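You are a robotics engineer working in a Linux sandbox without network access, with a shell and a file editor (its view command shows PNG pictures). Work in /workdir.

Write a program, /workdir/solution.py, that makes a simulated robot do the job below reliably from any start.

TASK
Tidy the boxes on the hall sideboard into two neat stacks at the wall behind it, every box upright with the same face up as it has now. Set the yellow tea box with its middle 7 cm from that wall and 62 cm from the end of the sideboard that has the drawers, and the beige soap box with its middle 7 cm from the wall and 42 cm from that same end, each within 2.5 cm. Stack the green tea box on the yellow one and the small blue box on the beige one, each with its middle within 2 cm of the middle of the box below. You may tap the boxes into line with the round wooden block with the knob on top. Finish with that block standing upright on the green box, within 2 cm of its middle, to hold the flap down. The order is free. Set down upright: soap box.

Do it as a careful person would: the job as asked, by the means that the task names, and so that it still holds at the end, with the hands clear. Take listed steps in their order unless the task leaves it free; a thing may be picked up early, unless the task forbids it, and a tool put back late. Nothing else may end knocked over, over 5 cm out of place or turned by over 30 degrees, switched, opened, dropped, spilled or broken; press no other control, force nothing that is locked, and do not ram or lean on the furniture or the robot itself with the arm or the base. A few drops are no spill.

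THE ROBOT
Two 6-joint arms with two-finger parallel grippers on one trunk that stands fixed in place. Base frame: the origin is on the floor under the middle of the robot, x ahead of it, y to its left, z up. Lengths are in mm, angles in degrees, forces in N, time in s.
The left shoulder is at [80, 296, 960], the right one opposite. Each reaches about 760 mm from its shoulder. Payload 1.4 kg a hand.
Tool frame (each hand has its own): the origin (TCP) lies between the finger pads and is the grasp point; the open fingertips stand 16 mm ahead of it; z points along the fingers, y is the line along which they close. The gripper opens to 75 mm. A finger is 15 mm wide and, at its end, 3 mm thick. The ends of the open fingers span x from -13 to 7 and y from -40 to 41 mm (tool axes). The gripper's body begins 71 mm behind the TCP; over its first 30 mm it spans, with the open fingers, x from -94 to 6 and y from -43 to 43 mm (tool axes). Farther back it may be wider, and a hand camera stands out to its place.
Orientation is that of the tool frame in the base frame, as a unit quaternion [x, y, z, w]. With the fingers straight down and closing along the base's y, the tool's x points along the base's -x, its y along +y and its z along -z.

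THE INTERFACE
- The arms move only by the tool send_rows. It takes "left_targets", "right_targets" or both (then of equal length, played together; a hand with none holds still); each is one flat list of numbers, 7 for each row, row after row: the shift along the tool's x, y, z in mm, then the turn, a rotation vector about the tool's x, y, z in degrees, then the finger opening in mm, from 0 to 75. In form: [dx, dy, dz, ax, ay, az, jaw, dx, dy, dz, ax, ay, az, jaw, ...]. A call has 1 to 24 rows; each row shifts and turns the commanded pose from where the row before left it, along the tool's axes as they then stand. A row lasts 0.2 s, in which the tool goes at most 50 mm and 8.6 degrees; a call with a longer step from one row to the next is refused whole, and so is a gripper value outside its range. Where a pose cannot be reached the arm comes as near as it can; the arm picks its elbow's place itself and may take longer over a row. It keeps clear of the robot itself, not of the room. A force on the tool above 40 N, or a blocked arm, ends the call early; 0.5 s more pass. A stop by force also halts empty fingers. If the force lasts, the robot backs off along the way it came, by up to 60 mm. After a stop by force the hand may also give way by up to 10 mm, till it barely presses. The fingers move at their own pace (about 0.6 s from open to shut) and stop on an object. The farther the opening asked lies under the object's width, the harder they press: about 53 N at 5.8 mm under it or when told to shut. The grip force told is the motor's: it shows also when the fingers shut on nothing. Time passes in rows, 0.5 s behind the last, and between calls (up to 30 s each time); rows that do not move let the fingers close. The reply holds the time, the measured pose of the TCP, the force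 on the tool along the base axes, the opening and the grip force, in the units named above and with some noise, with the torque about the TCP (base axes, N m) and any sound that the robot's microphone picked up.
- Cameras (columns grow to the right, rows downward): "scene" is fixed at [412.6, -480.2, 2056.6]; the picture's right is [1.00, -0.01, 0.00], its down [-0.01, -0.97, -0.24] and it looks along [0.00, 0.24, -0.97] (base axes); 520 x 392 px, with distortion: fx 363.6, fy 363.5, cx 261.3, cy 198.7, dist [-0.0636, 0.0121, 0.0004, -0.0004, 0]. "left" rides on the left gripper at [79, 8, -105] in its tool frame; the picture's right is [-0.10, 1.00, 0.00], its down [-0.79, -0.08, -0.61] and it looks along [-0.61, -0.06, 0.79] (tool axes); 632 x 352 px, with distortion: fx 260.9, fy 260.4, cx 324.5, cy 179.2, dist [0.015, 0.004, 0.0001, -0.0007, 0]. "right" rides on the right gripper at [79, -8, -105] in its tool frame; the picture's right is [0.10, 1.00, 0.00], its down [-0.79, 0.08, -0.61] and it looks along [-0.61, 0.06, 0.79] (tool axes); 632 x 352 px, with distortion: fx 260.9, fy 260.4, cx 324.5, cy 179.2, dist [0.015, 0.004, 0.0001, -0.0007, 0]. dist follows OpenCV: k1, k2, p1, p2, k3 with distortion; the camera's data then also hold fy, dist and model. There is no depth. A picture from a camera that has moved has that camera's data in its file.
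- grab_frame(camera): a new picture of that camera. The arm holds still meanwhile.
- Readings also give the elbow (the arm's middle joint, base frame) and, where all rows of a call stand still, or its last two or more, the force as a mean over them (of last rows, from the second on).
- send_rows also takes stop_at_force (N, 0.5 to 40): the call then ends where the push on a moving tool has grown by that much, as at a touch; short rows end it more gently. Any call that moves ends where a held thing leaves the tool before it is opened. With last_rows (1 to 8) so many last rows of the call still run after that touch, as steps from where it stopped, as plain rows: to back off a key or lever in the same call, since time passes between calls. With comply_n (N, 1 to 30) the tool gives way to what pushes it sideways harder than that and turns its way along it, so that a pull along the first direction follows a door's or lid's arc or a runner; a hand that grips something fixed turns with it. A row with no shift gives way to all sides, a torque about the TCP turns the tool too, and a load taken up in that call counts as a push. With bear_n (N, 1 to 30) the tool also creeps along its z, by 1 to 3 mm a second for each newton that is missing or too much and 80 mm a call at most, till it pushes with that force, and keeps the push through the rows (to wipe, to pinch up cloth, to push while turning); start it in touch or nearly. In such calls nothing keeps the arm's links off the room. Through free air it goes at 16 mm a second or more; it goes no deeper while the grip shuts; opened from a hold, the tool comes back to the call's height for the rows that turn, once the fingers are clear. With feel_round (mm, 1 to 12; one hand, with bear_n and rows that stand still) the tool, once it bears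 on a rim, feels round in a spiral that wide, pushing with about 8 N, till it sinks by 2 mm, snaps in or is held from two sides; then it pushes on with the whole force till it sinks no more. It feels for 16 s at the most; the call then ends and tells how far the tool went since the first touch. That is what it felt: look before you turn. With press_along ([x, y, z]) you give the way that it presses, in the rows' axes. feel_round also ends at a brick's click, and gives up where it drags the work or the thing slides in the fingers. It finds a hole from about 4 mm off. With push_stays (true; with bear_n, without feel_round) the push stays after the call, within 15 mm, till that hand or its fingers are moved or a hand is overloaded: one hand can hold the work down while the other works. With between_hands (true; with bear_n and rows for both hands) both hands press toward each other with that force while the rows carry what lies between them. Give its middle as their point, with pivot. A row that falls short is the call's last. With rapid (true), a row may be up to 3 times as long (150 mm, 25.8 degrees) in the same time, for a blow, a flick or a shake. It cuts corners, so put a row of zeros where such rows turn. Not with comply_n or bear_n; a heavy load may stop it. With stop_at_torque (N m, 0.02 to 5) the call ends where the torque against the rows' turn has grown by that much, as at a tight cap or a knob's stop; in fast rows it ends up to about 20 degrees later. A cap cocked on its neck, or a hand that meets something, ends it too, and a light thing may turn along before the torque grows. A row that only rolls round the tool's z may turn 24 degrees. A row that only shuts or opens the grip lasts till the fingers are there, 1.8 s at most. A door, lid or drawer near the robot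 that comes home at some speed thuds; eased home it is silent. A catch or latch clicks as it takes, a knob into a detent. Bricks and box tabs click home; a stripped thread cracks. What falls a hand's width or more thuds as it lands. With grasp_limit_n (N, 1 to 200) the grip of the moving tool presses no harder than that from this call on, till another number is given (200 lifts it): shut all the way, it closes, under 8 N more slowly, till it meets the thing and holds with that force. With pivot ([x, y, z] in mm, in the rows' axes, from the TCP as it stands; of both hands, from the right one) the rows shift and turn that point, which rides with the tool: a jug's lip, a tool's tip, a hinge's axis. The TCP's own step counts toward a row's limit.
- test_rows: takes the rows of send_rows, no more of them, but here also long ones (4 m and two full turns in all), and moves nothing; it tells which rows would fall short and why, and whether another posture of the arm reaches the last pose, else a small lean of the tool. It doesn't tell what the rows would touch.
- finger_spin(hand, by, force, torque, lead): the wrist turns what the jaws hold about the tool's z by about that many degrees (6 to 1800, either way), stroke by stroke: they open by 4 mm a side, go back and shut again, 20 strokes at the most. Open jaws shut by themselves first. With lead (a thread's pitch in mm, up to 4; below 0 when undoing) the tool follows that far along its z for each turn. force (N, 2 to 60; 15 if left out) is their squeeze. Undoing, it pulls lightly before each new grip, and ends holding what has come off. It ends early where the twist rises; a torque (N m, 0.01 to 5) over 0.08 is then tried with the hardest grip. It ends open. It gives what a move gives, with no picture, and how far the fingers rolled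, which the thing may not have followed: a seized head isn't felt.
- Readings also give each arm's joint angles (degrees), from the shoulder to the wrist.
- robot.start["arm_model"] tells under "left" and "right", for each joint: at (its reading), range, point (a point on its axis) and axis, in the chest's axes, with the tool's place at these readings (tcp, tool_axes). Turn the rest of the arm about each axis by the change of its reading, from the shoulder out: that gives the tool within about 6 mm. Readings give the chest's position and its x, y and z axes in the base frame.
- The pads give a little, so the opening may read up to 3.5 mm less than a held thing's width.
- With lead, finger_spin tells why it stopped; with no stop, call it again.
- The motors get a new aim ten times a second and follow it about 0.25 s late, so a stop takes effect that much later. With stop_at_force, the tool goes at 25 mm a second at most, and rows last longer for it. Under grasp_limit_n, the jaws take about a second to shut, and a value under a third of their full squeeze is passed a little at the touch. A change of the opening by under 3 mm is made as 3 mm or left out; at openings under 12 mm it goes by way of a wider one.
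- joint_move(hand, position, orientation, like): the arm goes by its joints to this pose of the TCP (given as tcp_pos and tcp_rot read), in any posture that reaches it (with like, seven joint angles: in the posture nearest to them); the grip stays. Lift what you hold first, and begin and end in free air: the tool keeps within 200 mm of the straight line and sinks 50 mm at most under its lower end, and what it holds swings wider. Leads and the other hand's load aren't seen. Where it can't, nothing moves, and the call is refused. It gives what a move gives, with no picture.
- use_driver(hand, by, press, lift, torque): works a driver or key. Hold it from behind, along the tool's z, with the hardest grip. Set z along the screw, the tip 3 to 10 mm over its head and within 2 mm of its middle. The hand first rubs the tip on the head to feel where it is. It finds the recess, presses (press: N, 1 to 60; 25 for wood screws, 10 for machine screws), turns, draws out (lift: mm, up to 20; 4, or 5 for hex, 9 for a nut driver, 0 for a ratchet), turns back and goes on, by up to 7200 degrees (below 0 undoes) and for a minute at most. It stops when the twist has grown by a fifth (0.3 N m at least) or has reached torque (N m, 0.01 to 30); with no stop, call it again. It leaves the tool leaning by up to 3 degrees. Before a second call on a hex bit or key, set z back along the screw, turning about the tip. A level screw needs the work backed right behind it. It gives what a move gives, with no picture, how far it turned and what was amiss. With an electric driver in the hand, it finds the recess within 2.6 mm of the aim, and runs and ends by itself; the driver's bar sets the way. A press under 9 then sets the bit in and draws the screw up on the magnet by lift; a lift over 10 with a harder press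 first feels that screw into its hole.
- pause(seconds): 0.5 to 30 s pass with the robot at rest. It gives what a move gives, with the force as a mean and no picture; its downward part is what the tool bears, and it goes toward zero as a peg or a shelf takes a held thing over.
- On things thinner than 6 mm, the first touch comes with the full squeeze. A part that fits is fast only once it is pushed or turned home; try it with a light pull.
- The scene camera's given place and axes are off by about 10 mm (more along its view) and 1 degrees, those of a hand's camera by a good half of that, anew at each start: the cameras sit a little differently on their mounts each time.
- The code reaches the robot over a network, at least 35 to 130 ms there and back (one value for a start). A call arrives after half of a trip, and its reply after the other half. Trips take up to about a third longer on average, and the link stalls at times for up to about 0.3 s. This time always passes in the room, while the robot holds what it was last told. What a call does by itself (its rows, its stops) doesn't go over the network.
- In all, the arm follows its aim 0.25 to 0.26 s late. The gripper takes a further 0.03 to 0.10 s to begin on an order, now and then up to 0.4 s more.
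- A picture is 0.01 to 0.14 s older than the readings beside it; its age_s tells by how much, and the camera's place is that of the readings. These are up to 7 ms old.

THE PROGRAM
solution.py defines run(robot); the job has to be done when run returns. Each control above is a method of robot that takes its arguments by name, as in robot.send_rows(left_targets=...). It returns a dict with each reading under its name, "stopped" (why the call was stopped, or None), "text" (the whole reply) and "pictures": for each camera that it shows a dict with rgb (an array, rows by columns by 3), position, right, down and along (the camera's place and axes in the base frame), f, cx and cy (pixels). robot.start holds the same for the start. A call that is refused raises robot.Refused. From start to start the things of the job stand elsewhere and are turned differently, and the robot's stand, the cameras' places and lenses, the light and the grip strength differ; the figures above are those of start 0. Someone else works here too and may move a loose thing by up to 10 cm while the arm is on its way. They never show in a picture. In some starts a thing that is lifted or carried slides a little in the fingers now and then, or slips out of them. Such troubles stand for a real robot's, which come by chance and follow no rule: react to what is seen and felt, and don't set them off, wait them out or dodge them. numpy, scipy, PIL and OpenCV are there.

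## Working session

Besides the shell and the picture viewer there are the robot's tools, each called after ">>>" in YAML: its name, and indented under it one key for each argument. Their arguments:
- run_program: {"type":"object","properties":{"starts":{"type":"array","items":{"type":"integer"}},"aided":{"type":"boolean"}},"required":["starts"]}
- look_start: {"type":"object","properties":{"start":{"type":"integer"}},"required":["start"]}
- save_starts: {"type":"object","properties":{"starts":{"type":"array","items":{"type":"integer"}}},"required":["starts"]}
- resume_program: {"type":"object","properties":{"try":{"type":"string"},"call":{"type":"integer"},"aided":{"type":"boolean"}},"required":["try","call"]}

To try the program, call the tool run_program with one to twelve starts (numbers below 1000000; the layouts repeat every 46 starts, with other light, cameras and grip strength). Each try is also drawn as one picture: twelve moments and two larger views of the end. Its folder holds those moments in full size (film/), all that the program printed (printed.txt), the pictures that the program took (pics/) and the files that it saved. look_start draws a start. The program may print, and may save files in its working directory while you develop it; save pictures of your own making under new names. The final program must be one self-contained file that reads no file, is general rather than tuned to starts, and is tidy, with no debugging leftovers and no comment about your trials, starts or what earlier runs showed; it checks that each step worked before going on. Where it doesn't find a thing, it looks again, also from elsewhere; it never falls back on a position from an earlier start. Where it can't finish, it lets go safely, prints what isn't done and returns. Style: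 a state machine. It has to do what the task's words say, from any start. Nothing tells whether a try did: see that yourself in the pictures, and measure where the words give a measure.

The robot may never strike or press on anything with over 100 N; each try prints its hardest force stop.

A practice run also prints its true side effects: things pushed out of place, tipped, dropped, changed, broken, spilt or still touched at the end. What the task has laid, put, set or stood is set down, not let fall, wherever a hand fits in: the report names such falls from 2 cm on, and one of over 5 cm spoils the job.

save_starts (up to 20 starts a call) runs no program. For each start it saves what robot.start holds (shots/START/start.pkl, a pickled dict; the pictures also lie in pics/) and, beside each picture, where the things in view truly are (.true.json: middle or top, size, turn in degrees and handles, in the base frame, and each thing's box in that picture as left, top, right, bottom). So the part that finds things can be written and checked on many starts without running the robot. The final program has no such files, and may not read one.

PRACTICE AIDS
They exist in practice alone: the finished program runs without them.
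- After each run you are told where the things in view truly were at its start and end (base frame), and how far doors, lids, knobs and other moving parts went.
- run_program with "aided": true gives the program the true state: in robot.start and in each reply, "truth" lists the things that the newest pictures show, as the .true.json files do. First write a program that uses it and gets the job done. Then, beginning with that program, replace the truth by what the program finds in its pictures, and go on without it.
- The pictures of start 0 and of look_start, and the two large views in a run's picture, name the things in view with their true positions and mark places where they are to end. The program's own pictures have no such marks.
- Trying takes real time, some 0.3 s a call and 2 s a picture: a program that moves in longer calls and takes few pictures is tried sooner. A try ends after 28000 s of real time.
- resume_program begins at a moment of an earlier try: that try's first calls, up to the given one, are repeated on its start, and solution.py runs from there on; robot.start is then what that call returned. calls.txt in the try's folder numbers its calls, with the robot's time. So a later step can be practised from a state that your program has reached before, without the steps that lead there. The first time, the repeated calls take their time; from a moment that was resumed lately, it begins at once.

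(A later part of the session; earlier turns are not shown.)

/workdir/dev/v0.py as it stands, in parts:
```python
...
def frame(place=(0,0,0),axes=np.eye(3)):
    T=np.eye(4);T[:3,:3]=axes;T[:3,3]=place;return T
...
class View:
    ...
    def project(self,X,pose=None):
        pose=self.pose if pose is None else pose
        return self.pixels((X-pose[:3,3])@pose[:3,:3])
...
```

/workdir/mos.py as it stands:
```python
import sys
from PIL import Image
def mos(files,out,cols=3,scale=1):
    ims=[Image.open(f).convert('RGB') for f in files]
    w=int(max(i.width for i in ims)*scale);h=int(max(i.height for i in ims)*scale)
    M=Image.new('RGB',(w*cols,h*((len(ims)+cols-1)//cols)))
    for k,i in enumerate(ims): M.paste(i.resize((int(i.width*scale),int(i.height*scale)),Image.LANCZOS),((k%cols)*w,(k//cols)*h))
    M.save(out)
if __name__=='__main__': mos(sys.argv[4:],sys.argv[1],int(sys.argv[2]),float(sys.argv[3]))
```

```bash
cd /workdir/runs/006_start11; sed 's/ None \[\]//; s/right t//; s/ w 7.*//' out.txt | tail -n +5 | cut -c1-125; cd pics; python3 ../../../mos.py /workdir/pics/a.png 2 1.5 $(ls *_left.png | tail -n +2)
```

```text
  8.5 cmd [ 470. -130. 1100.] err [ 0.  -1.7  5.4] rot [0.1 0.2 0.6] F [-1.8, -1.5, 1.5]
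(array([ 20.7,  31.2,  13.8, 121.2,  57.5, -65.3]), np.float64(-71.80930290349124))
(array([ 35.1,  34.7,  13.8, 119.7,  73.7, -53.3]), np.float64(-108.58774169652975))
(array([  7.9,  17.2,  61.2,  80.4,  32.4, -65.4]), np.float64(43.57867936484172))
 left t 11.7 cmd [ 420.  130. 1130.] err [-0.3  2.4  0.1] rot [0.6 0.1 0.7] F [-4.2, -0.5, -3.3]
 left t 12.5 cmd [ 352.4  158.2 1178.5] err [ 58.9 -27.  -33.6] rot [-20.   -2.6  -3.9] F [-6.1, -0.5, -5.9]
['left hand out of reach, approached as far as the arm can: row 1 (row 1: joint 4 at its end (1 is at the shoulder); short by
  15.7 cmd [ 450.  -80. 1080.] err [ 1.6 -1.3  0.2] rot [-0.5  0.2  0.2] F [2.0, -0.2, 2.3]
  16.7 cmd [ 450.  -80. 1080.] err [ 1.5 -1.2 -1. ] rot [-0.4  0.3  0.2] F [0.6, -0.1, -0.3] w 30.7 0.0
  17.5 cmd [ 450.  -80. 1080.] err [ 1.5 -1.2 -1. ] rot [-0.4  0.3  0.2] F [1.3, 0.8, -1.7] w 30.7 0.1
  22.7 cmd [ 450.  -80. 1080.] err [-0.  -2.1 -0.8] rot [ 0.6 -0.   0.2] F [-1.5, -3.6, -1.1]
 left t 25.7 cmd [ 330.  330. 1130.] err [ 70.9 -53.6 -91. ] rot [-19.7  -1.7  -4.2] F [4.4, -0.1, 3.4]
  28.7 cmd [ 520. -100. 1100.] err [ 1.  -0.2  1.5] rot [-0.2 -0.7  0. ] F [-2.3, 0.2, -1.3]
(array([ 27.7,  45.1,  48.3,  29.7, 113.7,  14.7]), np.float64(23.300736437678893))
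  30.5 cmd [ 640.  -60. 1050.] err [-0.7  1.8  3.6] rot [ 0.4 -0.8 -0.3] F [-11.7, -5.0, -5.2]
  31.6 cmd [ 640.  -60. 1030.] err [ 0.2  1.7 -9.5] rot [-0.3  0.7 -0.3] F [12.6, 7.4, 4.6]
[0, 0, 0]  32.4 cmd [ 640.  -60. 1030.] err [  0.4   1.3 -10.5] rot [-0.3  0.8 -0.3] F [7.7, 3.6, 2.5]
[0, 0, -4]  33.1 cmd [ 640.  -60. 1026.] err [ 0.   0.9 -8.3] rot [-0.3  0.7 -0.3] F [5.2, 3.3, 2.5]
[0, 0, -4]  33.9 cmd [ 640.  -60. 1022.] err [ 0.2  1.2 -9. ] rot [-0.3  0.7 -0.3] F [9.0, 5.1, 3.5]
[0, 0, 4]  34.7 cmd [ 640.  -60. 1026.] err [ -0.1   0.8 -12. ] rot [-0.3  0.8 -0.3] F [2.8, 1.4, -1.2]
[0, 4, 0]  35.5 cmd [ 640.  -56. 1026.] err [ 0.8 -0.7 -3.7] rot [ 0.1 -0.  -0.1] F [-9.9, -5.4, -4.3]
[-4, 0, 0]  36.2 cmd [ 636.  -56. 1026.] err [ 1.5 -1.  -9.3] rot [-0.3  0.7 -0.2] F [4.6, 2.5, 0.0]
  37.8 cmd [ 560.  -60. 1100.] err [ 4.4  1.1 -2.4] rot [-0.  -0.   0.5] F [5.6, 3.9, 2.8]
(array([ 27.1,  47.2,  49.2,  26.5, 113.3,  14.4]), np.float64(24.50808060972264))
  39.4 cmd [ 650.  -60. 1030.] err [-3.1 -0.1  1.3] rot [-0.1  0.3 -0.3] F [-9.6, -4.9, -4.0]
  40.5 cmd [ 650.  -60. 1010.] err [-0.9  0.6 -7.6] rot [-0.4  0.9 -0.4] F [7.2, 2.8, 2.1]
[0, 0, 0]  41.3 cmd [ 650.  -60. 1010.] err [-1.   0.7 -7.8] rot [-0.3  0.9 -0.3] F [5.3, 3.5, 1.9]
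[0, 0, -4]  42.0 cmd [ 650.  -60. 1006.] err [-0.2  1.1 -6.5] rot [-0.3  0.8 -0.3] F [6.1, 3.5, 1.5]
[0, 0, -4]  42.8 cmd [ 650.  -60. 1002.] err [-0.7  1.1 -8.9] rot [-0.5  1.  -0.3] F [-3.4, -1.4, -2.2]
[0, 0, 4]  43.6 cmd [ 650.  -60. 1006.] err [-0.1  1.1 -9.9] rot [-0.3  0.8 -0.3] F [-1.8, -0.6, -2.7]
[0, 4, 0]  44.3 cmd [ 650.  -56. 1006.] err [-0.2 -0.5 -6.5] rot [-0.2  0.5 -0.1] F [-3.6, -2.2, -1.6]
[-4, 0, 0]  45.1 cmd [ 646.  -56. 1006.] err [ 1.5 -0.6 -8.8] rot [-0.4  0.9 -0.1] F [7.9, 4.1, 1.6]
  46.9 cmd [ 560.  -60. 1100.] err [ 3.3 -0.6 -7.6] rot [-0.6  0.8  0.3] F [1.8, 0.5, -0.2]
(array([ 27.1,  48.3,  36.7,  20.7, 116.2,   7.1]), np.float64(10.273628406725265))
  48.4 cmd [ 680.  -60. 1134.] err [-2.8 -1.3  6.4] rot [ 0.7 -0.4 -0.3] F [-4.2, -3.0, -1.2]
  49.6 cmd [ 680.  -60. 1114.] err [ 0.8  0.9 -9.1] rot [-0.1  1.  -0.1] F [11.5, 5.9, 4.1]
[0, 0, 0]  50.4 cmd [ 680.  -60. 1114.] err [ 1.   1.  -8.7] rot [-0.1  0.8 -0.1] F [6.3, 3.1, 3.0]
[0, 0, -4]  51.1 cmd [ 680.  -60. 1110.] err [ 1.1  1.2 -9.9] rot [-0.3  1.1 -0.1] F [11.7, 7.1, 4.8]
[0, 0, -4]  51.9 cmd [ 680.  -60. 1106.] err [  1.3   1.7 -10.6] rot [-0.3  1.1 -0.1] F [6.6, 5.2, 2.3]
[0, 0, 4]  52.6 cmd [ 680.  -60. 1110.] err [  1.1   1.5 -10.5] rot [-0.1  1.  -0.1] F [-3.0, -1.4, -1.6]
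[0, 4, 0]  53.4 cmd [ 680.  -56. 1110.] err [ 1.1 -1.2 -2.9] rot [0.3 0.1 0.1] F [-4.7, -1.8, -2.2]
[-4, 0, 0]  54.2 cmd [ 676.  -56. 1110.] err [ 3.5 -0.3 -9.1] rot [-0.1  0.7  0.1] F [10.7, 6.3, 3.2]
  55.7 cmd [ 560.  -60. 1100.] err [ 1.9 -0.2 -7.1] rot [-0.6  0.9  0.6] F [6.5, 3.1, 3.0]
(array([ 27.7,  43.1,  55.8,  18.9, 114.9,  12.5]), np.float64(34.269744868410555))
  57.3 cmd [ 650.  -60. 1050.] err [-1.4  0.4  4.7] rot [-0.1 -0.7  0.1] F [-10.4, -4.3, -4.1]
  58.5 cmd [ 650.  -60. 1030.] err [-1.  -0.3 -0.1] rot [-0.5  0.1  0.1] F [3.6, 2.5, 1.8]
[0, 0, 0]  59.2 cmd [ 650.  -60. 1030.] err [-1.  -0.3 -0.2] rot [-0.5  0.1  0.1] F [3.4, 2.0, 2.3]
[0, 0, -4]  60.0 cmd [ 650.  -60. 1026.] err [-0.5 -0.5  0.6] rot [-0.4  0.1  0. ] F [7.6, 4.2, 3.0]
[0, 0, -4]  60.8 cmd [ 650.  -60. 1022.] err [-0.3 -0.1  0.1] rot [-0.4  0.1  0. ] F [3.4, 1.7, 2.0]
[0, 0, 4]  61.5 cmd [ 650.  -60. 1026.] err [-0.4  0.  -3.9] rot [-0.5  0.1  0.1] F [-2.9, -0.5, -1.3]
[0, 4, 0]  62.3 cmd [ 650.  -56. 1026.] err [ 0.2 -1.4  2.5] rot [-0.  -0.5  0.3] F [-4.7, -2.3, -0.2]
[-4, 0, 0]  63.0 cmd [ 646.  -56. 1026.] err [ 2.2 -1.5 -3.7] rot [-0.3  0.2  0.2] F [4.9, 2.5, 1.4]
  64.6 cmd [ 560.  -60. 1100.] err [ 5.6  0.5 -1.3] rot [ 0.2 -0.3  0.5] F [7.5, 5.1, 2.5]
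  67.5 cmd [ 330. -330. 1130.] err [ 5.6 -0.2  2.5] rot [-0.5 -0.6 -0.2] F [1.6, 1.7, 3.8]
```

View /workdir/pics/a.png

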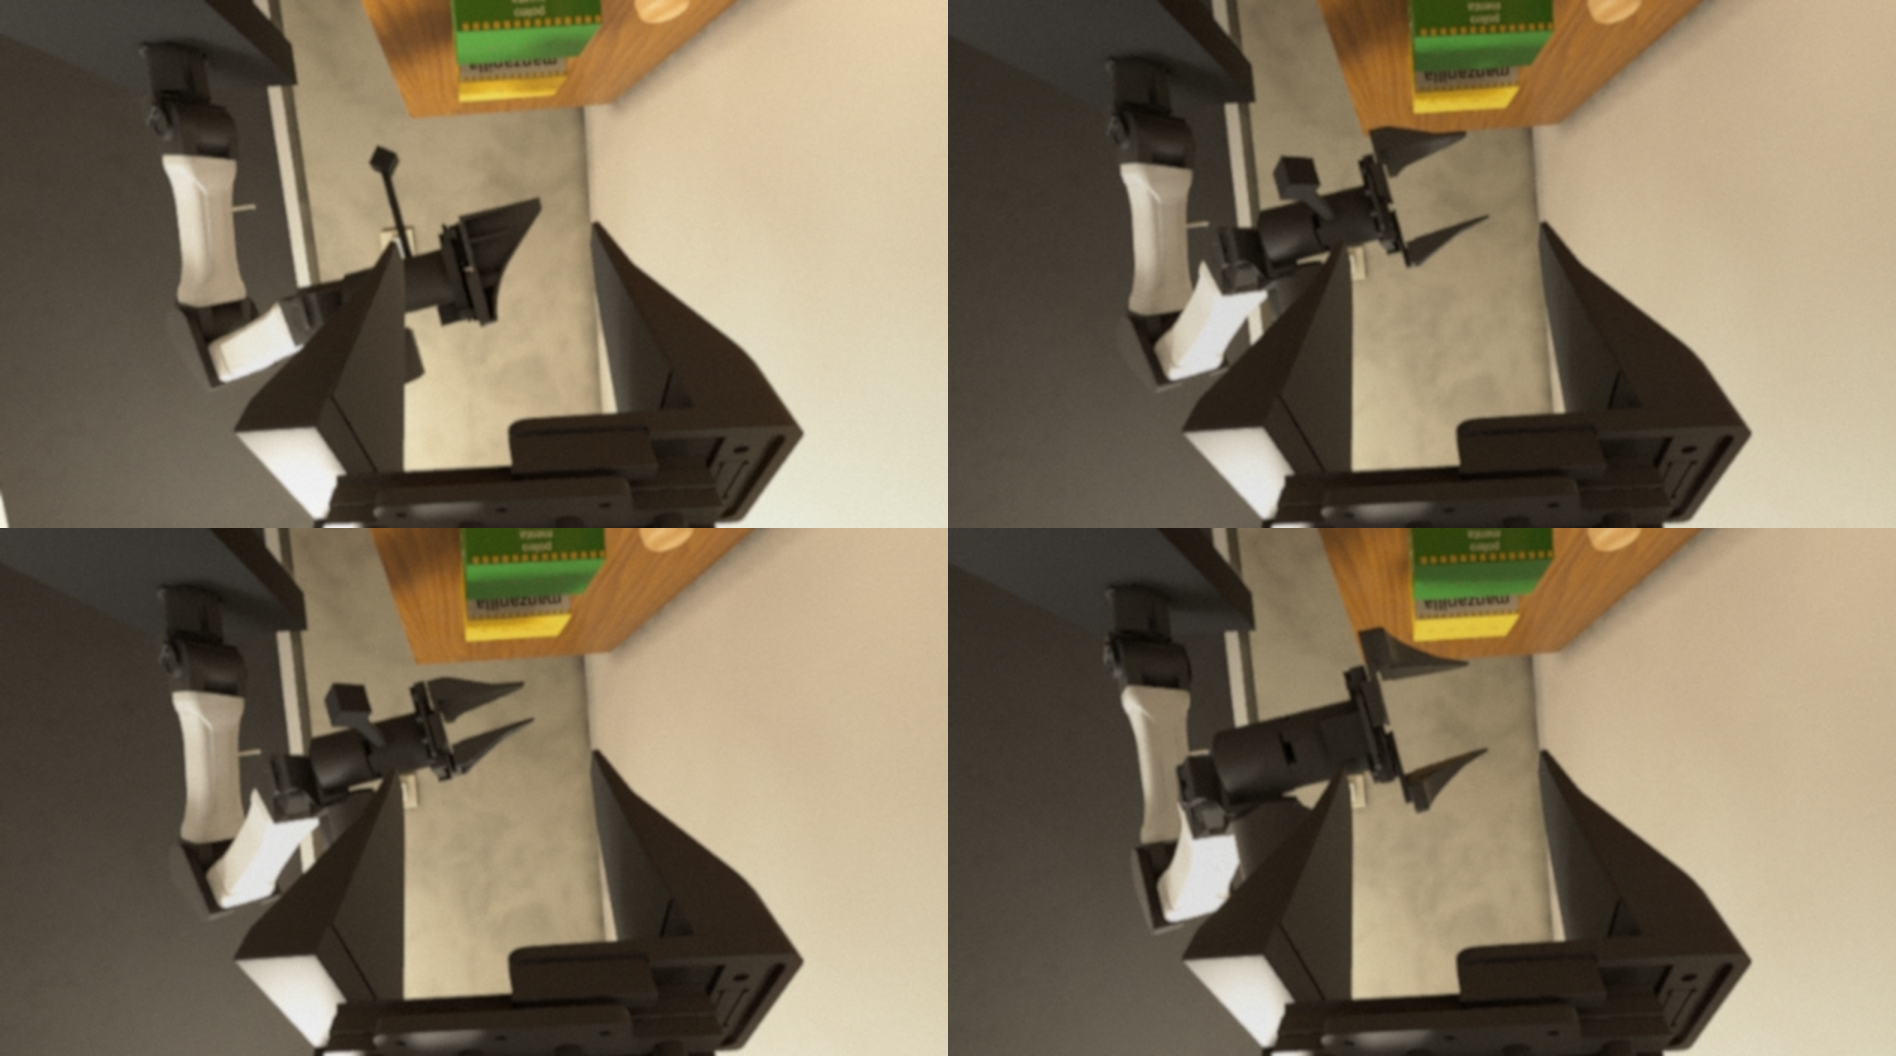

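```bash
cd /workdir; cat > t6.py <<'E'
from t3 import *
log=pickle.load(open('runs/005_start6/log.pkl','rb'));prev=None
for tag,L in log:
    g=[t for t in L.get('truth',[]) if t['name'][:4]=='grat']
    if 'clock' in L: last=L
    if g and (prev is None or g[0]['centre']!=prev): print('CHANGE',g[0]['centre'],last['clock']);prev=g[0]['centre']
    if 'clock' in L and 14<L['clock']<50 : print(L['clock'],int(np.linalg.norm(np.array(L['left_tcp_pos'])-[544,80,941])),end=' | ')
print()
# fingertips over the starts
res={'left':[],'right':[]}
for s in range(40):
    d=pickle.load(open(f'shots/{s}/start.pkl','rb'))
    for h in res:
        p=d['pictures'][h];v=View(p);T=frame(d[h+'_tcp_pos'],Rotation.from_quat(d[h+'_tcp_rot']).as_matrix());M=inv(T)@v.pose
        hsv=cv2.cvtColor(cv2.GaussianBlur(p['rgb'],(0,0),.7),cv2.COLOR_RGB2HSV);m=cv2.morphologyEx((hsv[...,1]<120).astype(np.uint8),cv2.MORPH_OPEN,np.ones((3,3)))
        pts=[]
        for y in(-39,39):
            u=v.project(np.array([4,y,14.]),M);a,b=u.astype(int);x0=a-45;sub=m[b-45:b+70,x0:a+45];n,lab,st,_=cv2.connectedComponentsWithStats(sub)
            k=1+st[1:,4].argmax();yy,xx=np.nonzero(lab==k);t=yy<yy.min()+5;q=np.array([xx[t].mean()+x0,yy[t].mean()+b-45]);pts.append(np.r_[q-u,yy.min()>0])
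        if pts[0][2] and pts[1][2]: res[h].append(np.r_[pts[0][:2],pts[1][:2]])
        if s==0: print(h,M.round(3).tolist())
for h,r in res.items():
    r=np.array(r);print(h,len(r),np.median(r,0),r.std(0),'sep',np.median(r[:,2]-r[:,0]),(r[:,2]-r[:,0]).std(),'roll',(r[:,3]-r[:,1]).std(),abs(r).max(0))
E
python3 t6.py
```

```text
CHANGE [544.0, 80.0, 941.0] 0.0
14.7 379 | 15.4 379 | 16.6 379 | 17.4 379 | 18.5 379 | 19.3 379 | 20.6 379 | 22.5 238 | CHANGE [589.0, 105.0, 941.0] 24.2
24.2 132 | CHANGE [592.0, 107.0, 941.0] 24.2
26.3 225 | 29.4 166 | 31.4 289 | 33.7 221 | 35.2 143 | 37.9 139 | 39.3 161 | 40.6 184 | 42.5 158 | 44.0 276 | 46.3 177 | 47.6 249 | 48.5 249 | 
left [[-0.097, -0.787, -0.61, 80.019], [0.995, -0.077, -0.059, 7.161], [-0.001, -0.613, 0.79, -104.741], [0.0, 0.0, 0.0, 1.0]]
right [[0.098, -0.787, -0.609, 78.194], [0.995, 0.078, 0.06, -8.496], [0.0, -0.612, 0.791, -104.388], [0.0, 0.0, 0.0, 1.0]]
left 39 [-1.7  0.7  0.8  0.4] [6.5 6.4 5.9 6.7] sep 3.250466230778386 4.988828498541404 roll 1.0944995594477434 [18.7 14.1 14.8 15. ]
right 36 [-3.9 -0.3 -0.5  0.2] [6.7 6.8 6.3 6.6] sep 0.5825746285645863 7.418711764341849 roll 1.5452381349391748 [14.7 14.3 14.3 14.8]
```

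```bash
cd /workdir; ls; echo; cat kin.py; echo ------; cat dev/base.py; echo ------; cat dev/v0.py
```

```text
cam0.py
dev
kin.py
kin0.py
mos.py
pics
runs
shots
solution.py
start0
summ.py
t1.py
t2.py
t3.py
t4.py
t5.py
t6.py

import numpy as np
def rx(a): c,s=np.cos(np.radians(a)),np.sin(np.radians(a)); return np.array([[1,0,0],[0,c,-s],[0,s,c]])
def ry(a): c,s=np.cos(np.radians(a)),np.sin(np.radians(a)); return np.array([[c,0,s],[0,1,0],[-s,0,c]])
def rz(a): c,s=np.cos(np.radians(a)),np.sin(np.radians(a)); return np.array([[c,-s,0],[s,c,0],[0,0,1]])
SIDE={'left':-1,'right':1}
LO=np.array([-148,-88,2,-88,2,-118.]);HI=np.array([173,118,175,88,178,118.])
L2=np.hypot(245,60);A2=np.degrees(np.arctan2(60,245))
def tool(az,p,roll=0): return rz(az)@ry(90+p)@rz(roll)   # p: pitch below horizontal
def ik(h,P,R):
    s=SIDE[h];W=P-R@[44,0,166.2]-[60,-300*s,960]
    az=np.degrees(np.arctan2(W[1],W[0]));M=rz(-az)@R
    b=np.degrees(np.arcsin(np.clip(-M[1,2],-1,1)));t=np.degrees(np.arctan2(M[0,2],M[2,2]))%360
    c=np.degrees(np.arctan2(M[1,0],M[1,1]))
    u=np.hypot(W[0],W[1])-20-74*np.sin(np.radians(t));v=W[2]-74*np.cos(np.radians(t));d=np.hypot(u,v)
    e=np.degrees(np.arccos(np.clip((d*d-264**2-L2**2)/(2*264*L2),-1,1)))
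    q2=np.degrees(np.arctan2(u,v)-np.arctan2(L2*np.sin(np.radians(e)),264+L2*np.cos(np.radians(e))))
    q3=e+A2
    return np.array([s*az,q2,q3,t-q2-q3,90+s*b,s*c]),264+L2-d
def fk(h,q):
    s=SIDE[h];R=rz(s*q[0]);p=np.array([60,-300*s,960.])+R@[20,0,0];pts=[p]
    R=R@ry(q[1]);p=p+R@[0,0,264];pts.append(p)
    R=R@ry(q[2]);p=p+R@[-60,0,245];pts.append(p)
    R=R@ry(q[3]);p=p+R@[0,0,74];pts.append(p)
    R=R@rx(s*(q[4]-90))@rz(s*q[5]);return p+R@[44,0,166.2],R,pts
def ok(h,P,R,m=10):
    q,sl=ik(h,P,R);return sl>m and (q>LO+3).all() and (q<HI-3).all()
------
import numpy as np
def rx(a): c,s=np.cos(np.radians(a)),np.sin(np.radians(a)); return np.array([[1,0,0],[0,c,-s],[0,s,c]])
def ry(a): c,s=np.cos(np.radians(a)),np.sin(np.radians(a)); return np.array([[c,0,s],[0,1,0],[-s,0,c]])
def rz(a): c,s=np.cos(np.radians(a)),np.sin(np.radians(a)); return np.array([[c,-s,0],[s,c,0],[0,0,1]])
SIDE={'left':-1,'right':1}
LO=np.array([-148,-88,2,-88,2,-118.]);HI=np.array([173,118,175,88,178,118.])
L2=np.hypot(245,60);A2=np.degrees(np.arctan2(60,245))
def tool(az,p,roll=0): return rz(az)@ry(90+p)@rz(roll)   # p: pitch below horizontal
def ik(h,P,R):
    s=SIDE[h];W=P-R@[44,0,166.2]-[60,-300*s,960]
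    az=np.degrees(np.arctan2(W[1],W[0]));M=rz(-az)@R
    b=np.degrees(np.arcsin(np.clip(-M[1,2],-1,1)));t=np.degrees(np.arctan2(M[0,2],M[2,2]))%360
    c=np.degrees(np.arctan2(M[1,0],M[1,1]))
    u=np.hypot(W[0],W[1])-20-74*np.sin(np.radians(t));v=W[2]-74*np.cos(np.radians(t));d=np.hypot(u,v)
    e=np.degrees(np.arccos(np.clip((d*d-264**2-L2**2)/(2*264*L2),-1,1)))
    q2=np.degrees(np.arctan2(u,v)-np.arctan2(L2*np.sin(np.radians(e)),264+L2*np.cos(np.radians(e))))
    q3=e+A2
    return np.array([s*az,q2,q3,t-q2-q3,90+s*b,s*c]),264+L2-d
def fk(h,q):
    s=SIDE[h];R=rz(s*q[0]);p=np.array([60,-300*s,960.])+R@[20,0,0];pts=[p]
    R=R@ry(q[1]);p=p+R@[0,0,264];pts.append(p)
    R=R@ry(q[2]);p=p+R@[-60,0,245];pts.append(p)
    R=R@ry(q[3]);p=p+R@[0,0,74];pts.append(p)
    R=R@rx(s*(q[4]-90))@rz(s*q[5]);return p+R@[44,0,166.2],R,pts
def ok(h,P,R,m=10):
    q,sl=ik(h,P,R);return sl>m and (q>LO+3).all() and (q<HI-3).all()
import pickle
from scipy.spatial.transform import Rotation as Ro
np.set_printoptions(precision=1,suppress=True,linewidth=170)
class B:
    def __init__(s,robot):
        s.r=robot;s.last=robot.start;s.log=[('start',robot.start)]
        s.cmd={h:s.meas(h) for h in SIDE};s.jaw={h:75 for h in SIDE}
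    def meas(s,h): return np.array(s.last[h+'_tcp_pos']),Ro.from_quat(s.last[h+'_tcp_rot']).as_matrix()
    def go(s,h,P,R=None,jaw=None,v=40,w=7,tag='',**kw):
        P0,R0=s.cmd[h];P=np.array(P,float);R=R0 if R is None else R
        if jaw is not None: s.jaw[h]=jaw
        rv=Ro.from_matrix(R0.T@R).as_rotvec();n=max(1,int(np.ceil(max(np.linalg.norm(P-P0)/v,np.degrees(np.linalg.norm(rv))/w))))
        rows=[]
        for i in range(n):
            Ri=R0@Ro.from_rotvec(rv*i/n).as_matrix()
            rows.append([*(Ri.T@(P-P0)/n),*np.degrees(rv/n),s.jaw[h]])
        for i in range(0,n,24):
            s.last=s.r.send_rows(**{h+'_targets':[float(x) for r in rows[i:i+24] for x in r]},**kw)
        s.cmd[h]=(P,R);s.show(h,tag)
    def show(s,h,tag=''):
        P,R=s.cmd[h];p,r=s.meas(h);L=s.last
        print(tag,h,'t',L['clock'],'cmd',P,'err',p-P,'rot',np.degrees(Ro.from_matrix(r@R.T).as_rotvec()),'F',L[h+'_contact_force'],'w',L[h+'_grip_width'],L[h+'_grip_force'],L['stopped'],list(L.get('pictures',{})))
        s.log.append((tag,L))
    def pic(s,c,tag=''):
        L=s.r.grab_frame(camera=c);s.log.append((tag,L));s.last={**s.last,**L};return L
    def save(s): pickle.dump([(t,dict(l)) for t,l in s.log],open('log.pkl','wb'))
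def goj(s,h,P,R,tag='',jaw=None):
    P0,R0=s.cmd[h];q0,_=ik(h,P0,R0);q1,_=ik(h,np.array(P,float),R)
    if jaw is not None: s.jaw[h]=jaw
    n=1
    while True:
        ps=[(P0,R0)]+[fk(h,q0+(q1-q0)*i/n)[:2] for i in range(1,n+1)]
        rows=[[*(a[1].T@(b[0]-a[0])),*np.degrees(Ro.from_matrix(a[1].T@b[1]).as_rotvec()),s.jaw[h]] for a,b in zip(ps,ps[1:])]
        A=np.array(rows)
        if np.linalg.norm(A[:,:3],axis=1).max()<40 and np.linalg.norm(A[:,3:6],axis=1).max()<7.5: break
        n+=1
    for i in range(0,n,24): s.last=s.r.send_rows(**{h+'_targets':[float(x) for r in rows[i:i+24] for x in r]})
    s.cmd[h]=ps[-1];s.show(h,tag)
    if 'reach' in s.last['text'] or 'clear' in s.last['text']: print([l for l in s.last['text'].split('\n') if 'reach' in l or 'clear' in l])
B.goj=goj
------
import itertools
import cv2
import numpy as np
from scipy.spatial import ConvexHull
from scipy.spatial.transform import Rotation

def turn(rotvec): return Rotation.from_rotvec(np.radians(rotvec)).as_matrix()
def rotvec(m): return np.degrees(Rotation.from_matrix(m).as_rotvec())
def frame(place=(0,0,0),axes=np.eye(3)):
    T=np.eye(4);T[:3,:3]=axes;T[:3,3]=place;return T
def apply(T,p): return p@T[:3,:3].T+T[:3,3]
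inv=np.linalg.inv

class Solid:
    def __init__(self,points):
        points=np.asarray(points,float);hull=ConvexHull(points)
        eq=hull.equations
        self.planes=np.unique(eq.round(6),axis=0)
        edges=[(np.delete(s,k),i,j) for i,(s,nb) in enumerate(zip(hull.simplices,hull.neighbors)) for k,j in enumerate(nb) if i<j and eq[i,:3]@eq[j,:3]<0.9999]
        self.ends=points[[e[0] for e in edges]]
        self.sides=eq[[e[1:] for e in edges]]
        self.sharp=(self.sides[:,0,:3]*self.sides[:,1,:3]).sum(1)<0.5
    def visible_edges(self,eye):
        facing=self.sides[...,:3]@eye+self.sides[...,3]
        front=facing>0
        outline=front[:,0]!=front[:,1]
        crease=self.sharp&(facing.min(1)>0.08*np.linalg.norm(eye-self.ends.mean(1),axis=1))
        return self.ends[outline|crease]
    def hides(self,eye,points,grow):
        a=self.planes[:,:3]@eye+self.planes[:,3]-grow
        b=points@self.planes[:,:3].T+self.planes[:,3]-grow
        t=a/np.where(abs(a-b)<1e-9,1e-9,a-b)
        enter=np.where(a>b,t,0).max(1);leave=np.where(a<=b,np.where(a>0,-1,np.where(b>0,t,1)),1).min(1)
        return enter<leave-1e-6
def cuboid(lo,hi): return Solid(list(itertools.product(*zip(lo,hi))))
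def lathe(profile,n=24):
    a=np.arange(n)*2*np.pi/n
    return Solid([(r*np.cos(t),r*np.sin(t),z) for r,z in profile for t in a])

class View:
    def __init__(self,pic):
        self.pic=pic
        u,_,v=np.linalg.svd(np.array([pic['right'],pic['down'],pic['along']],float).T)
        self.pose=frame(pic['position'],u@v)
        rgb=cv2.GaussianBlur(np.asarray(pic['rgb'],np.float32),(0,0),0.7)
        r,g,b=np.log(rgb+12).transpose(2,0,1)
        self.colour=np.dstack([r-g,b-g,(r+g+b)/3])
        self.h,self.w=r.shape
        r,g,b=(rgb/255).transpose(2,0,1);m=cv2.GaussianBlur((r+g+b)/3,(0,0),4)[...,None]+.15
        w=np.dstack([2*(r-g),1.5*(b-g),(r+g+b)/3])
        self.gx=cv2.Sobel(w,-1,1,0,scale=1/8)/m;self.gy=cv2.Sobel(w,-1,0,1,scale=1/8)/m
    def pixels(self,c):
        p=self.pic;k1,k2,p1,p2,k3=p['dist']
        z=np.maximum(c[...,2],1);x=np.clip(c[...,0]/z,-2,2);y=np.clip(c[...,1]/z,-2,2);r=x*x+y*y;g=1+r*(k1+r*(k2+r*k3))
        return np.stack([p['f']*(x*g+2*p1*x*y+p2*(r+2*x*x))+p['cx'],p['fy']*(y*g+p1*(r+2*y*y)+2*p2*x*y)+p['cy']],-1)
    def project(self,X,pose=None):
        pose=self.pose if pose is None else pose
        return self.pixels((X-pose[:3,3])@pose[:3,:3])
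    def inside(self,u,m=2): return (u[...,0]>m)&(u[...,0]<self.w-1-m)&(u[...,1]>m)&(u[...,1]<self.h-1-m)
    def sample(self,img,u):
        u=u.astype(np.float32).reshape(-1,u.shape[-2],2)
        return cv2.remap(img,u,None,cv2.INTER_LINEAR,borderMode=cv2.BORDER_REPLICATE)
    def strength(self,u,n):
        gx,gy=self.sample(self.gx,u),self.sample(self.gy,u)
        nx,ny=n[:,0,None,None],n[:,1,None,None]
        return np.maximum(np.linalg.norm(gx*nx+gy*ny,axis=2)-np.linalg.norm(gy*nx-gx*ny,axis=2),0)
```

```bash
cd /workdir; cat dev/v1.py; echo ------; cat t3.py; echo ------; cat t4.py; echo -----; cat solution.py | tail -60
```

```text
from v0 import *
class Body:
    def __init__(self,solids,pose,spread=None,name=''):
        self.solids,self.pose,self.name=solids,pose,name
        self.spread=np.zeros((6,0)) if spread is None else spread
def nudge(pose,twist):
    return frame(pose[:3,3]+twist[:3],turn(twist[3:])@pose[:3,:3])
def outline(view,cam,bodies,screens,step):
    eye=cam[:3,3];P=[];D=[];O=[]
    for k,b in enumerate(bodies):
        e=apply(b.pose,np.vstack([s.visible_edges(apply(inv(b.pose),eye)) for s in b.solids]))
        d=e[:,1]-e[:,0];L=np.linalg.norm(d,axis=1)
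        n=L*view.pic['f']/np.maximum(np.linalg.norm(e.mean(1)-eye,axis=1),100)/step
        c=np.r_[0,np.cumsum(n)];t=np.arange(.5,c[-1]);i=np.searchsorted(c,t)-1
        P.append(e[i,0]+d[i]*((t-c[i])/n[i])[:,None]);D.append(d[i]/L[i,None]);O.append(np.full(len(t),k))
    P,D,O=np.vstack(P),np.vstack(D),np.concatenate(O)
    u=view.project(P,cam);keep=view.inside(u)&((P-eye)@cam[:3,2]>30)
    P,D,O,u=P[keep],D[keep],O[keep],u[keep];keep=np.ones(len(P),bool)
    for k,b in enumerate(bodies+screens):
        T=inv(b.pose)
        for s in b.solids: keep&=~s.hides(apply(T,eye),apply(T,P),-.5 if k<len(bodies) else 1.5)
    P,D,O,u=P[keep],D[keep],O[keep],u[keep]
    G=np.stack([view.project(P+e*.1,cam)-u for e in np.eye(3)],-1)*10
    t=np.einsum('nij,nj->ni',G,D);t/=np.linalg.norm(t,axis=1)[:,None]+1e-9
    def block(o): return np.concatenate([G,np.radians(np.cross((P-o)[:,None],G))],-1)
    return P,O,u,np.c_[-t[:,1],t[:,0]],block
def gaps(view):
    if not hasattr(view,'_gaps'):
        gx,gy=view.gx,view.gy;a=(gx*gx).sum(2);b=(gy*gy).sum(2);c=(gx*gy).sum(2)
        ang=.5*np.arctan2(2*c,a-b);mag=np.sqrt(np.hypot(a-b,2*c))
        E=cv2.Canny((mag*np.cos(ang)*2000).astype(np.int16),(mag*np.sin(ang)*2000).astype(np.int16),40,80,L2gradient=True)>0
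        view._gaps=np.stack([cv2.distanceTransform((~(E&(abs(np.cos(ang-k*np.pi/12))>np.cos(np.radians(15))))).astype(np.uint8),cv2.DIST_L2,3) for k in range(12)])
    return view._gaps
def align(view,cam,bodies,screens=(),tries=6,step=5,rng=np.random.default_rng(0)):
    screens=list(screens);movers=[cam]+bodies;cut=np.cumsum([0]+[m.spread.shape[1] for m in movers])
    def state(z): return [Body(m.solids,nudge(m.pose,m.spread@z[a:b]),name=m.name) for m,a,b in zip(movers,cut,cut[1:])]
    def linear(z,step):
        c,*bs=state(z);P,O,u,n,block=outline(view,c.pose,bs,screens,step)
        J=np.concatenate([-block(c.pose[:3,3])@cam.spread]+[block(b.pose[:3,3])@m.spread*(O==k)[:,None,None] for k,(b,m) in enumerate(zip(bs,bodies)) ],-1)
        return O,u,n,J
    O,u,n,J=linear(np.zeros(cut[-1]),step*2)
    if len(u)<6: return None
    G=gaps(view);k=np.round(np.arctan2(n[:,1],n[:,0])*12/np.pi).astype(int)%12
    wt=1/np.sqrt(np.bincount(O)[O]+10.);wt/=wt.sum()
    Jf=J.reshape(-1,cut[-1]);A=Jf.T@Jf/len(u);reach=np.sqrt(np.trace(A))
    Z=rng.normal(size=(4000,cut[-1]))*1.2;Z[0]=0
    ev,V=np.linalg.eigh(A)
    for s in np.geomspace(np.clip(reach/3,2.5,12),2,5):
        U=np.round(u+(Z@Jf.T).reshape(len(Z),-1,2)).astype(int);vis=view.inside(U,0)
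        d=G[k,np.clip(U[...,1],0,view.h-1),np.clip(U[...,0],0,view.w-1)]
        sc=np.where(vis,np.exp(-d/s),.25)@wt-.002*(Z**2).sum(1)
        order=np.argsort(-sc)[:600];Y=Z[order]@V*np.sqrt(np.maximum(ev,0));best=[];free=np.ones(len(order),bool)
        while free.any() and len(best)<40:
            i=free.argmax();best.append(order[i]);free&=np.linalg.norm(Y-Y[i],axis=1)>s
        seeds=Z[best];jit=np.minimum(s*.7/np.sqrt(np.maximum(ev,1e-9)),.6)
        Z=np.vstack([seeds,np.repeat(seeds,60,0)+rng.normal(size=(len(seeds)*60,cut[-1]))*jit@V.T])
    found=None
    for z in seeds[:tries]:
        for r in (8,5,3,2,2):
            O,u,n,J=linear(z,step)
            if len(u)<6: break
            J=np.einsum('ni,nij->nj',n,J)
            o=np.arange(-r-1,r+2);S=view.strength(u[:,None]+n[:,None]*o[None,:,None],n)
            q=np.minimum(S[:,1:-1],.08)*((S[:,1:-1]>=S[:,:-2])&(S[:,1:-1]>S[:,2:]))*np.exp(-.5*(o[1:-1]/r)**2);i=q.argmax(1)+1;j=np.arange(len(u))
            a,b,c=S[j,i-1],S[j,i],S[j,i+1];d=o[i]+np.clip(.5*(a-c)/np.minimum(a-2*b+c,-1e-9),-.5,.5);w0=np.clip((b-.012)/.03,0,1)*(q.max(1)>0)
            dz=0*z
            for it in range(6):
                w=w0/(1+((d-J@dz)/(r*.4))**2)**2/(r/2)**2
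                H=J.T@(w[:,None]*J)+np.eye(len(z));dz=np.linalg.solve(H,J.T@(w*d)-z)
            z=z+dz
        else:
            hit=w0*(abs(d-J@dz)<1.1);sc=hit.sum()/(len(u)+20)-.002*z@z
            if found is None or sc>found[0]: found=(sc,z,state(z),np.linalg.inv(H),np.bincount(O,hit,len(bodies)),np.bincount(O,None,len(bodies)))
    return found
def draw(v,cam,bodies,screens=(),scale=1):
    im=cv2.resize(v.pic['rgb'],None,fx=scale,fy=scale,interpolation=cv2.INTER_CUBIC);u=outline(v,cam,bodies,list(screens),4/scale)[2]
    u=np.round((u+.5)*scale-.5).astype(int);im[u[:,1],u[:,0]]=(255,0,255);return im
------
import sys,pickle,json
sys.path.insert(0,'dev')
from v1 import *
from kin import *
from PIL import Image
np.set_printoptions(precision=1,suppress=True,linewidth=170)
PUSH=[lathe([(29,0),(29,55)]),lathe([(12,55),(12,85)]),lathe([(12,84),(16,88),(17,94),(15,99),(9,102)])]
def bodies(truth,usep=False):
    B=[]
    for t in truth:
        n=t['name'][:4]
        if n in('camo','mint','laun','dye '):
            s=np.array(t['size']);B.append(Body([cuboid([-s[0]/2,-s[1]/2,0],[s[0]/2,s[1]/2,s[2]])],frame([*t['centre'][:2],t['foot_top_z'][0]],rz(t['yaw']))))
        if n=='grat' and usep: B.append(Body(PUSH,frame([*t['centre'][:2],t['foot_top_z'][0]])))
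    dr=[t for t in truth if 'drawer' in t['name']][0]['centre'];wall,end=dr[0]+285,dr[1]+260
    B.append(Body([cuboid([-420,-1120,-.1],[-2,0,0])],frame([wall,end,890])))
    return B
def analyse(path):
    log=pickle.load(open(path,'rb'));B=bodies(log[0][1]['truth']);last=None;out=[]
    for tag,L in log[1:]:
        if 'clock' in L: last=L
        for c,p in L.get('pictures',{}).items():
            if c=='scene': continue
            v=View(p);piv=np.array(last[c+'_tcp_pos']);Rt=Rotation.from_quat(last[c+'_tcp_rot']).as_matrix()
            f=align(v,Body([],v.pose,np.diag([11,11,11,3.,3,3])),B)
            if f is None: continue
            sc,z,st,_,hit,n=f;T=st[0].pose@inv(v.pose);x=np.r_[apply(T,piv)-piv,rotvec(T[:3,:3])]
            q=np.array(last[c+'_joint angles'])[[0,1,3,4,5,6]]
            print(f'{sc:.2f}',end=' ');out.append((c,piv,Rt,q,sc,n.sum(),x,tag,st[0].pose,p))
    pickle.dump(out,open(path.replace('log.pkl','fit.pkl'),'wb'));print()
if __name__=='__main__':
    for a in sys.argv[1:]: analyse(a+'/log.pkl')
------
import sys,pickle
sys.path.insert(0,'dev')
from v0 import *
from kin import *
from scipy.optimize import least_squares
np.set_printoptions(precision=1,suppress=True,linewidth=190)
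for s in (6,8,11):
  out=pickle.load(open(f'runs/005_start{s}/fit.pkl','rb'))
  for h in SIDE:
    D=[o for o in out if o[0]==h and o[4]>.55 and o[5]>150 and o[7] not in('fingers0','fingers30','fingers50')]
    def res(z,mode):
        r=[]
        for c,piv,Rt,q,sc,n,x,tag,*_ in D:
            qq,_=ik(h,piv,Rt)
            P0,R0,_=fk(h,qq);P,R,_=fk(h,qq+z[:6]+(z[15:21]*(qq-[0,20,70,60,90,0])/50 if mode&2 else 0))
            Pm=P+R@z[6:9]+(z[12:15] if mode&1 else 0);Rm=R@turn(z[9:12])
            r.append(np.r_[Pm-P0-x[:3],(rotvec(Rm@R0.T)-x[3:])*4])
        return np.r_[np.ravel(r),z[:6]/2,z[6:9]/8,z[9:12]/2,z[12:15]/20,z[15:]/1]
    for mode in (1,3):
        f=least_squares(res,np.zeros(21),args=(mode,),loss='soft_l1');r=f.fun[:-21].reshape(-1,6)/[1,1,1,4,4,4]
        print(s,h[0],f.x[:15 if mode==1 else 21],'\n        rms',np.sqrt((r**2).mean(0)),'max',abs(r).max(0))
-----
class B:
    def __init__(s,robot):
        s.r=robot;s.last=robot.start;s.log=[('start',robot.start)]
        s.cmd={h:s.meas(h) for h in SIDE};s.jaw={h:75 for h in SIDE}
    def meas(s,h): return np.array(s.last[h+'_tcp_pos']),Ro.from_quat(s.last[h+'_tcp_rot']).as_matrix()
    def go(s,h,P,R=None,jaw=None,v=40,w=7,tag='',**kw):
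        P0,R0=s.cmd[h];P=np.array(P,float);R=R0 if R is None else R
        if jaw is not None: s.jaw[h]=jaw
        rv=Ro.from_matrix(R0.T@R).as_rotvec();n=max(1,int(np.ceil(max(np.linalg.norm(P-P0)/v,np.degrees(np.linalg.norm(rv))/w))))
        rows=[]
        for i in range(n):
            Ri=R0@Ro.from_rotvec(rv*i/n).as_matrix()
            rows.append([*(Ri.T@(P-P0)/n),*np.degrees(rv/n),s.jaw[h]])
        for i in range(0,n,24):
            s.last=s.r.send_rows(**{h+'_targets':[float(x) for r in rows[i:i+24] for x in r]},**kw)
        s.cmd[h]=(P,R);s.show(h,tag)
    def show(s,h,tag=''):
        P,R=s.cmd[h];p,r=s.meas(h);L=s.last
        print(tag,h,'t',L['clock'],'cmd',P,'err',p-P,'rot',np.degrees(Ro.from_matrix(r@R.T).as_rotvec()),'F',L[h+'_contact_force'],'w',L[h+'_grip_width'],L[h+'_grip_force'],L['stopped'],list(L.get('pictures',{})))
        s.log.append((tag,L))
    def pic(s,c,tag=''):
        L=s.r.grab_frame(camera=c);s.log.append((tag,L));s.last={**s.last,**L};return L
    def save(s): pickle.dump([(t,dict(l)) for t,l in s.log],open('log.pkl','wb'))
def goj(s,h,P,R,tag='',jaw=None):
    P0,R0=s.cmd[h];q0,_=ik(h,P0,R0);q1,_=ik(h,np.array(P,float),R)
    if jaw is not None: s.jaw[h]=jaw
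    n=1
    while True:
        ps=[(P0,R0)]+[fk(h,q0+(q1-q0)*i/n)[:2] for i in range(1,n+1)]
        rows=[[*(a[1].T@(b[0]-a[0])),*np.degrees(Ro.from_matrix(a[1].T@b[1]).as_rotvec()),s.jaw[h]] for a,b in zip(ps,ps[1:])]
        A=np.array(rows)
        if np.linalg.norm(A[:,:3],axis=1).max()<40 and np.linalg.norm(A[:,3:6],axis=1).max()<7.5: break
        n+=1
    for i in range(0,n,24): s.last=s.r.send_rows(**{h+'_targets':[float(x) for r in rows[i:i+24] for x in r]})
    s.cmd[h]=ps[-1];s.show(h,tag)
    if 'reach' in s.last['text'] or 'clear' in s.last['text']: print([l for l in s.last['text'].split('\n') if 'reach' in l or 'clear' in l])
B.goj=goj
import sys
def run(robot):
    so=sys.stdout;sys.stdout=open('out.txt','w')
    b=B(robot)
    home={h:(np.array([330,-330*SIDE[h],1130.]),tool(0,45)) for h in SIDE}
    for h in SIDE:
        P,R=b.cmd[h];b.go(h,[P[0],P[1],max(P[2],1000)]);b.goj(h,*home[h])
    b.goj('right',[470,-130,1100],tool(0,10))
    for P,az,p in (([380,120,1230],-90,55),([380,60,1230],-90,70),([420,130,1130],-85,30)):
        print(ik('left',np.array(P,float),tool(az,p)))
        if ok('left',np.array(P,float),tool(az,p),5): b.goj('left',P,tool(az,p));b.pic('left','side')
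    b.goj('left',[380,150,1230],tool(-80,55))
    b.goj('right',[450,-80,1080],tool(0,10,90));b.pic('left','top')
    b.go('right',b.cmd['right'][0],jaw=30);b.go('right',b.cmd['right'][0]);b.pic('left','top30')
    b.goj('right',[450,-80,1080],tool(0,10,-80),jaw=75);b.pic('left','under')
    b.goj('left',*home['left']);b.goj('right',[520,-100,1100],tool(0,30))
    for P,p in (([640,-60,1030],30),([650,-60,1010],30),([680,-60,1114],14),([650,-60,1030],25)):
        print(ik('right',np.array(P,float),tool(0,p)))
        b.go('right',np.array(P)+[0,0,20],tool(0,p),v=25);b.go('right',P,v=8)
        for d in ([0,0,0],[0,0,-4],[0,0,-4],[0,0,4],[0,4,0],[-4,0,0]): b.go('right',b.cmd['right'][0]+d,tag=str(d))
        b.go('right',[560,-60,1100],v=25)
    b.goj('right',*home['right'])
    b.save();sys.stdout.close();sys.stdout=so
```

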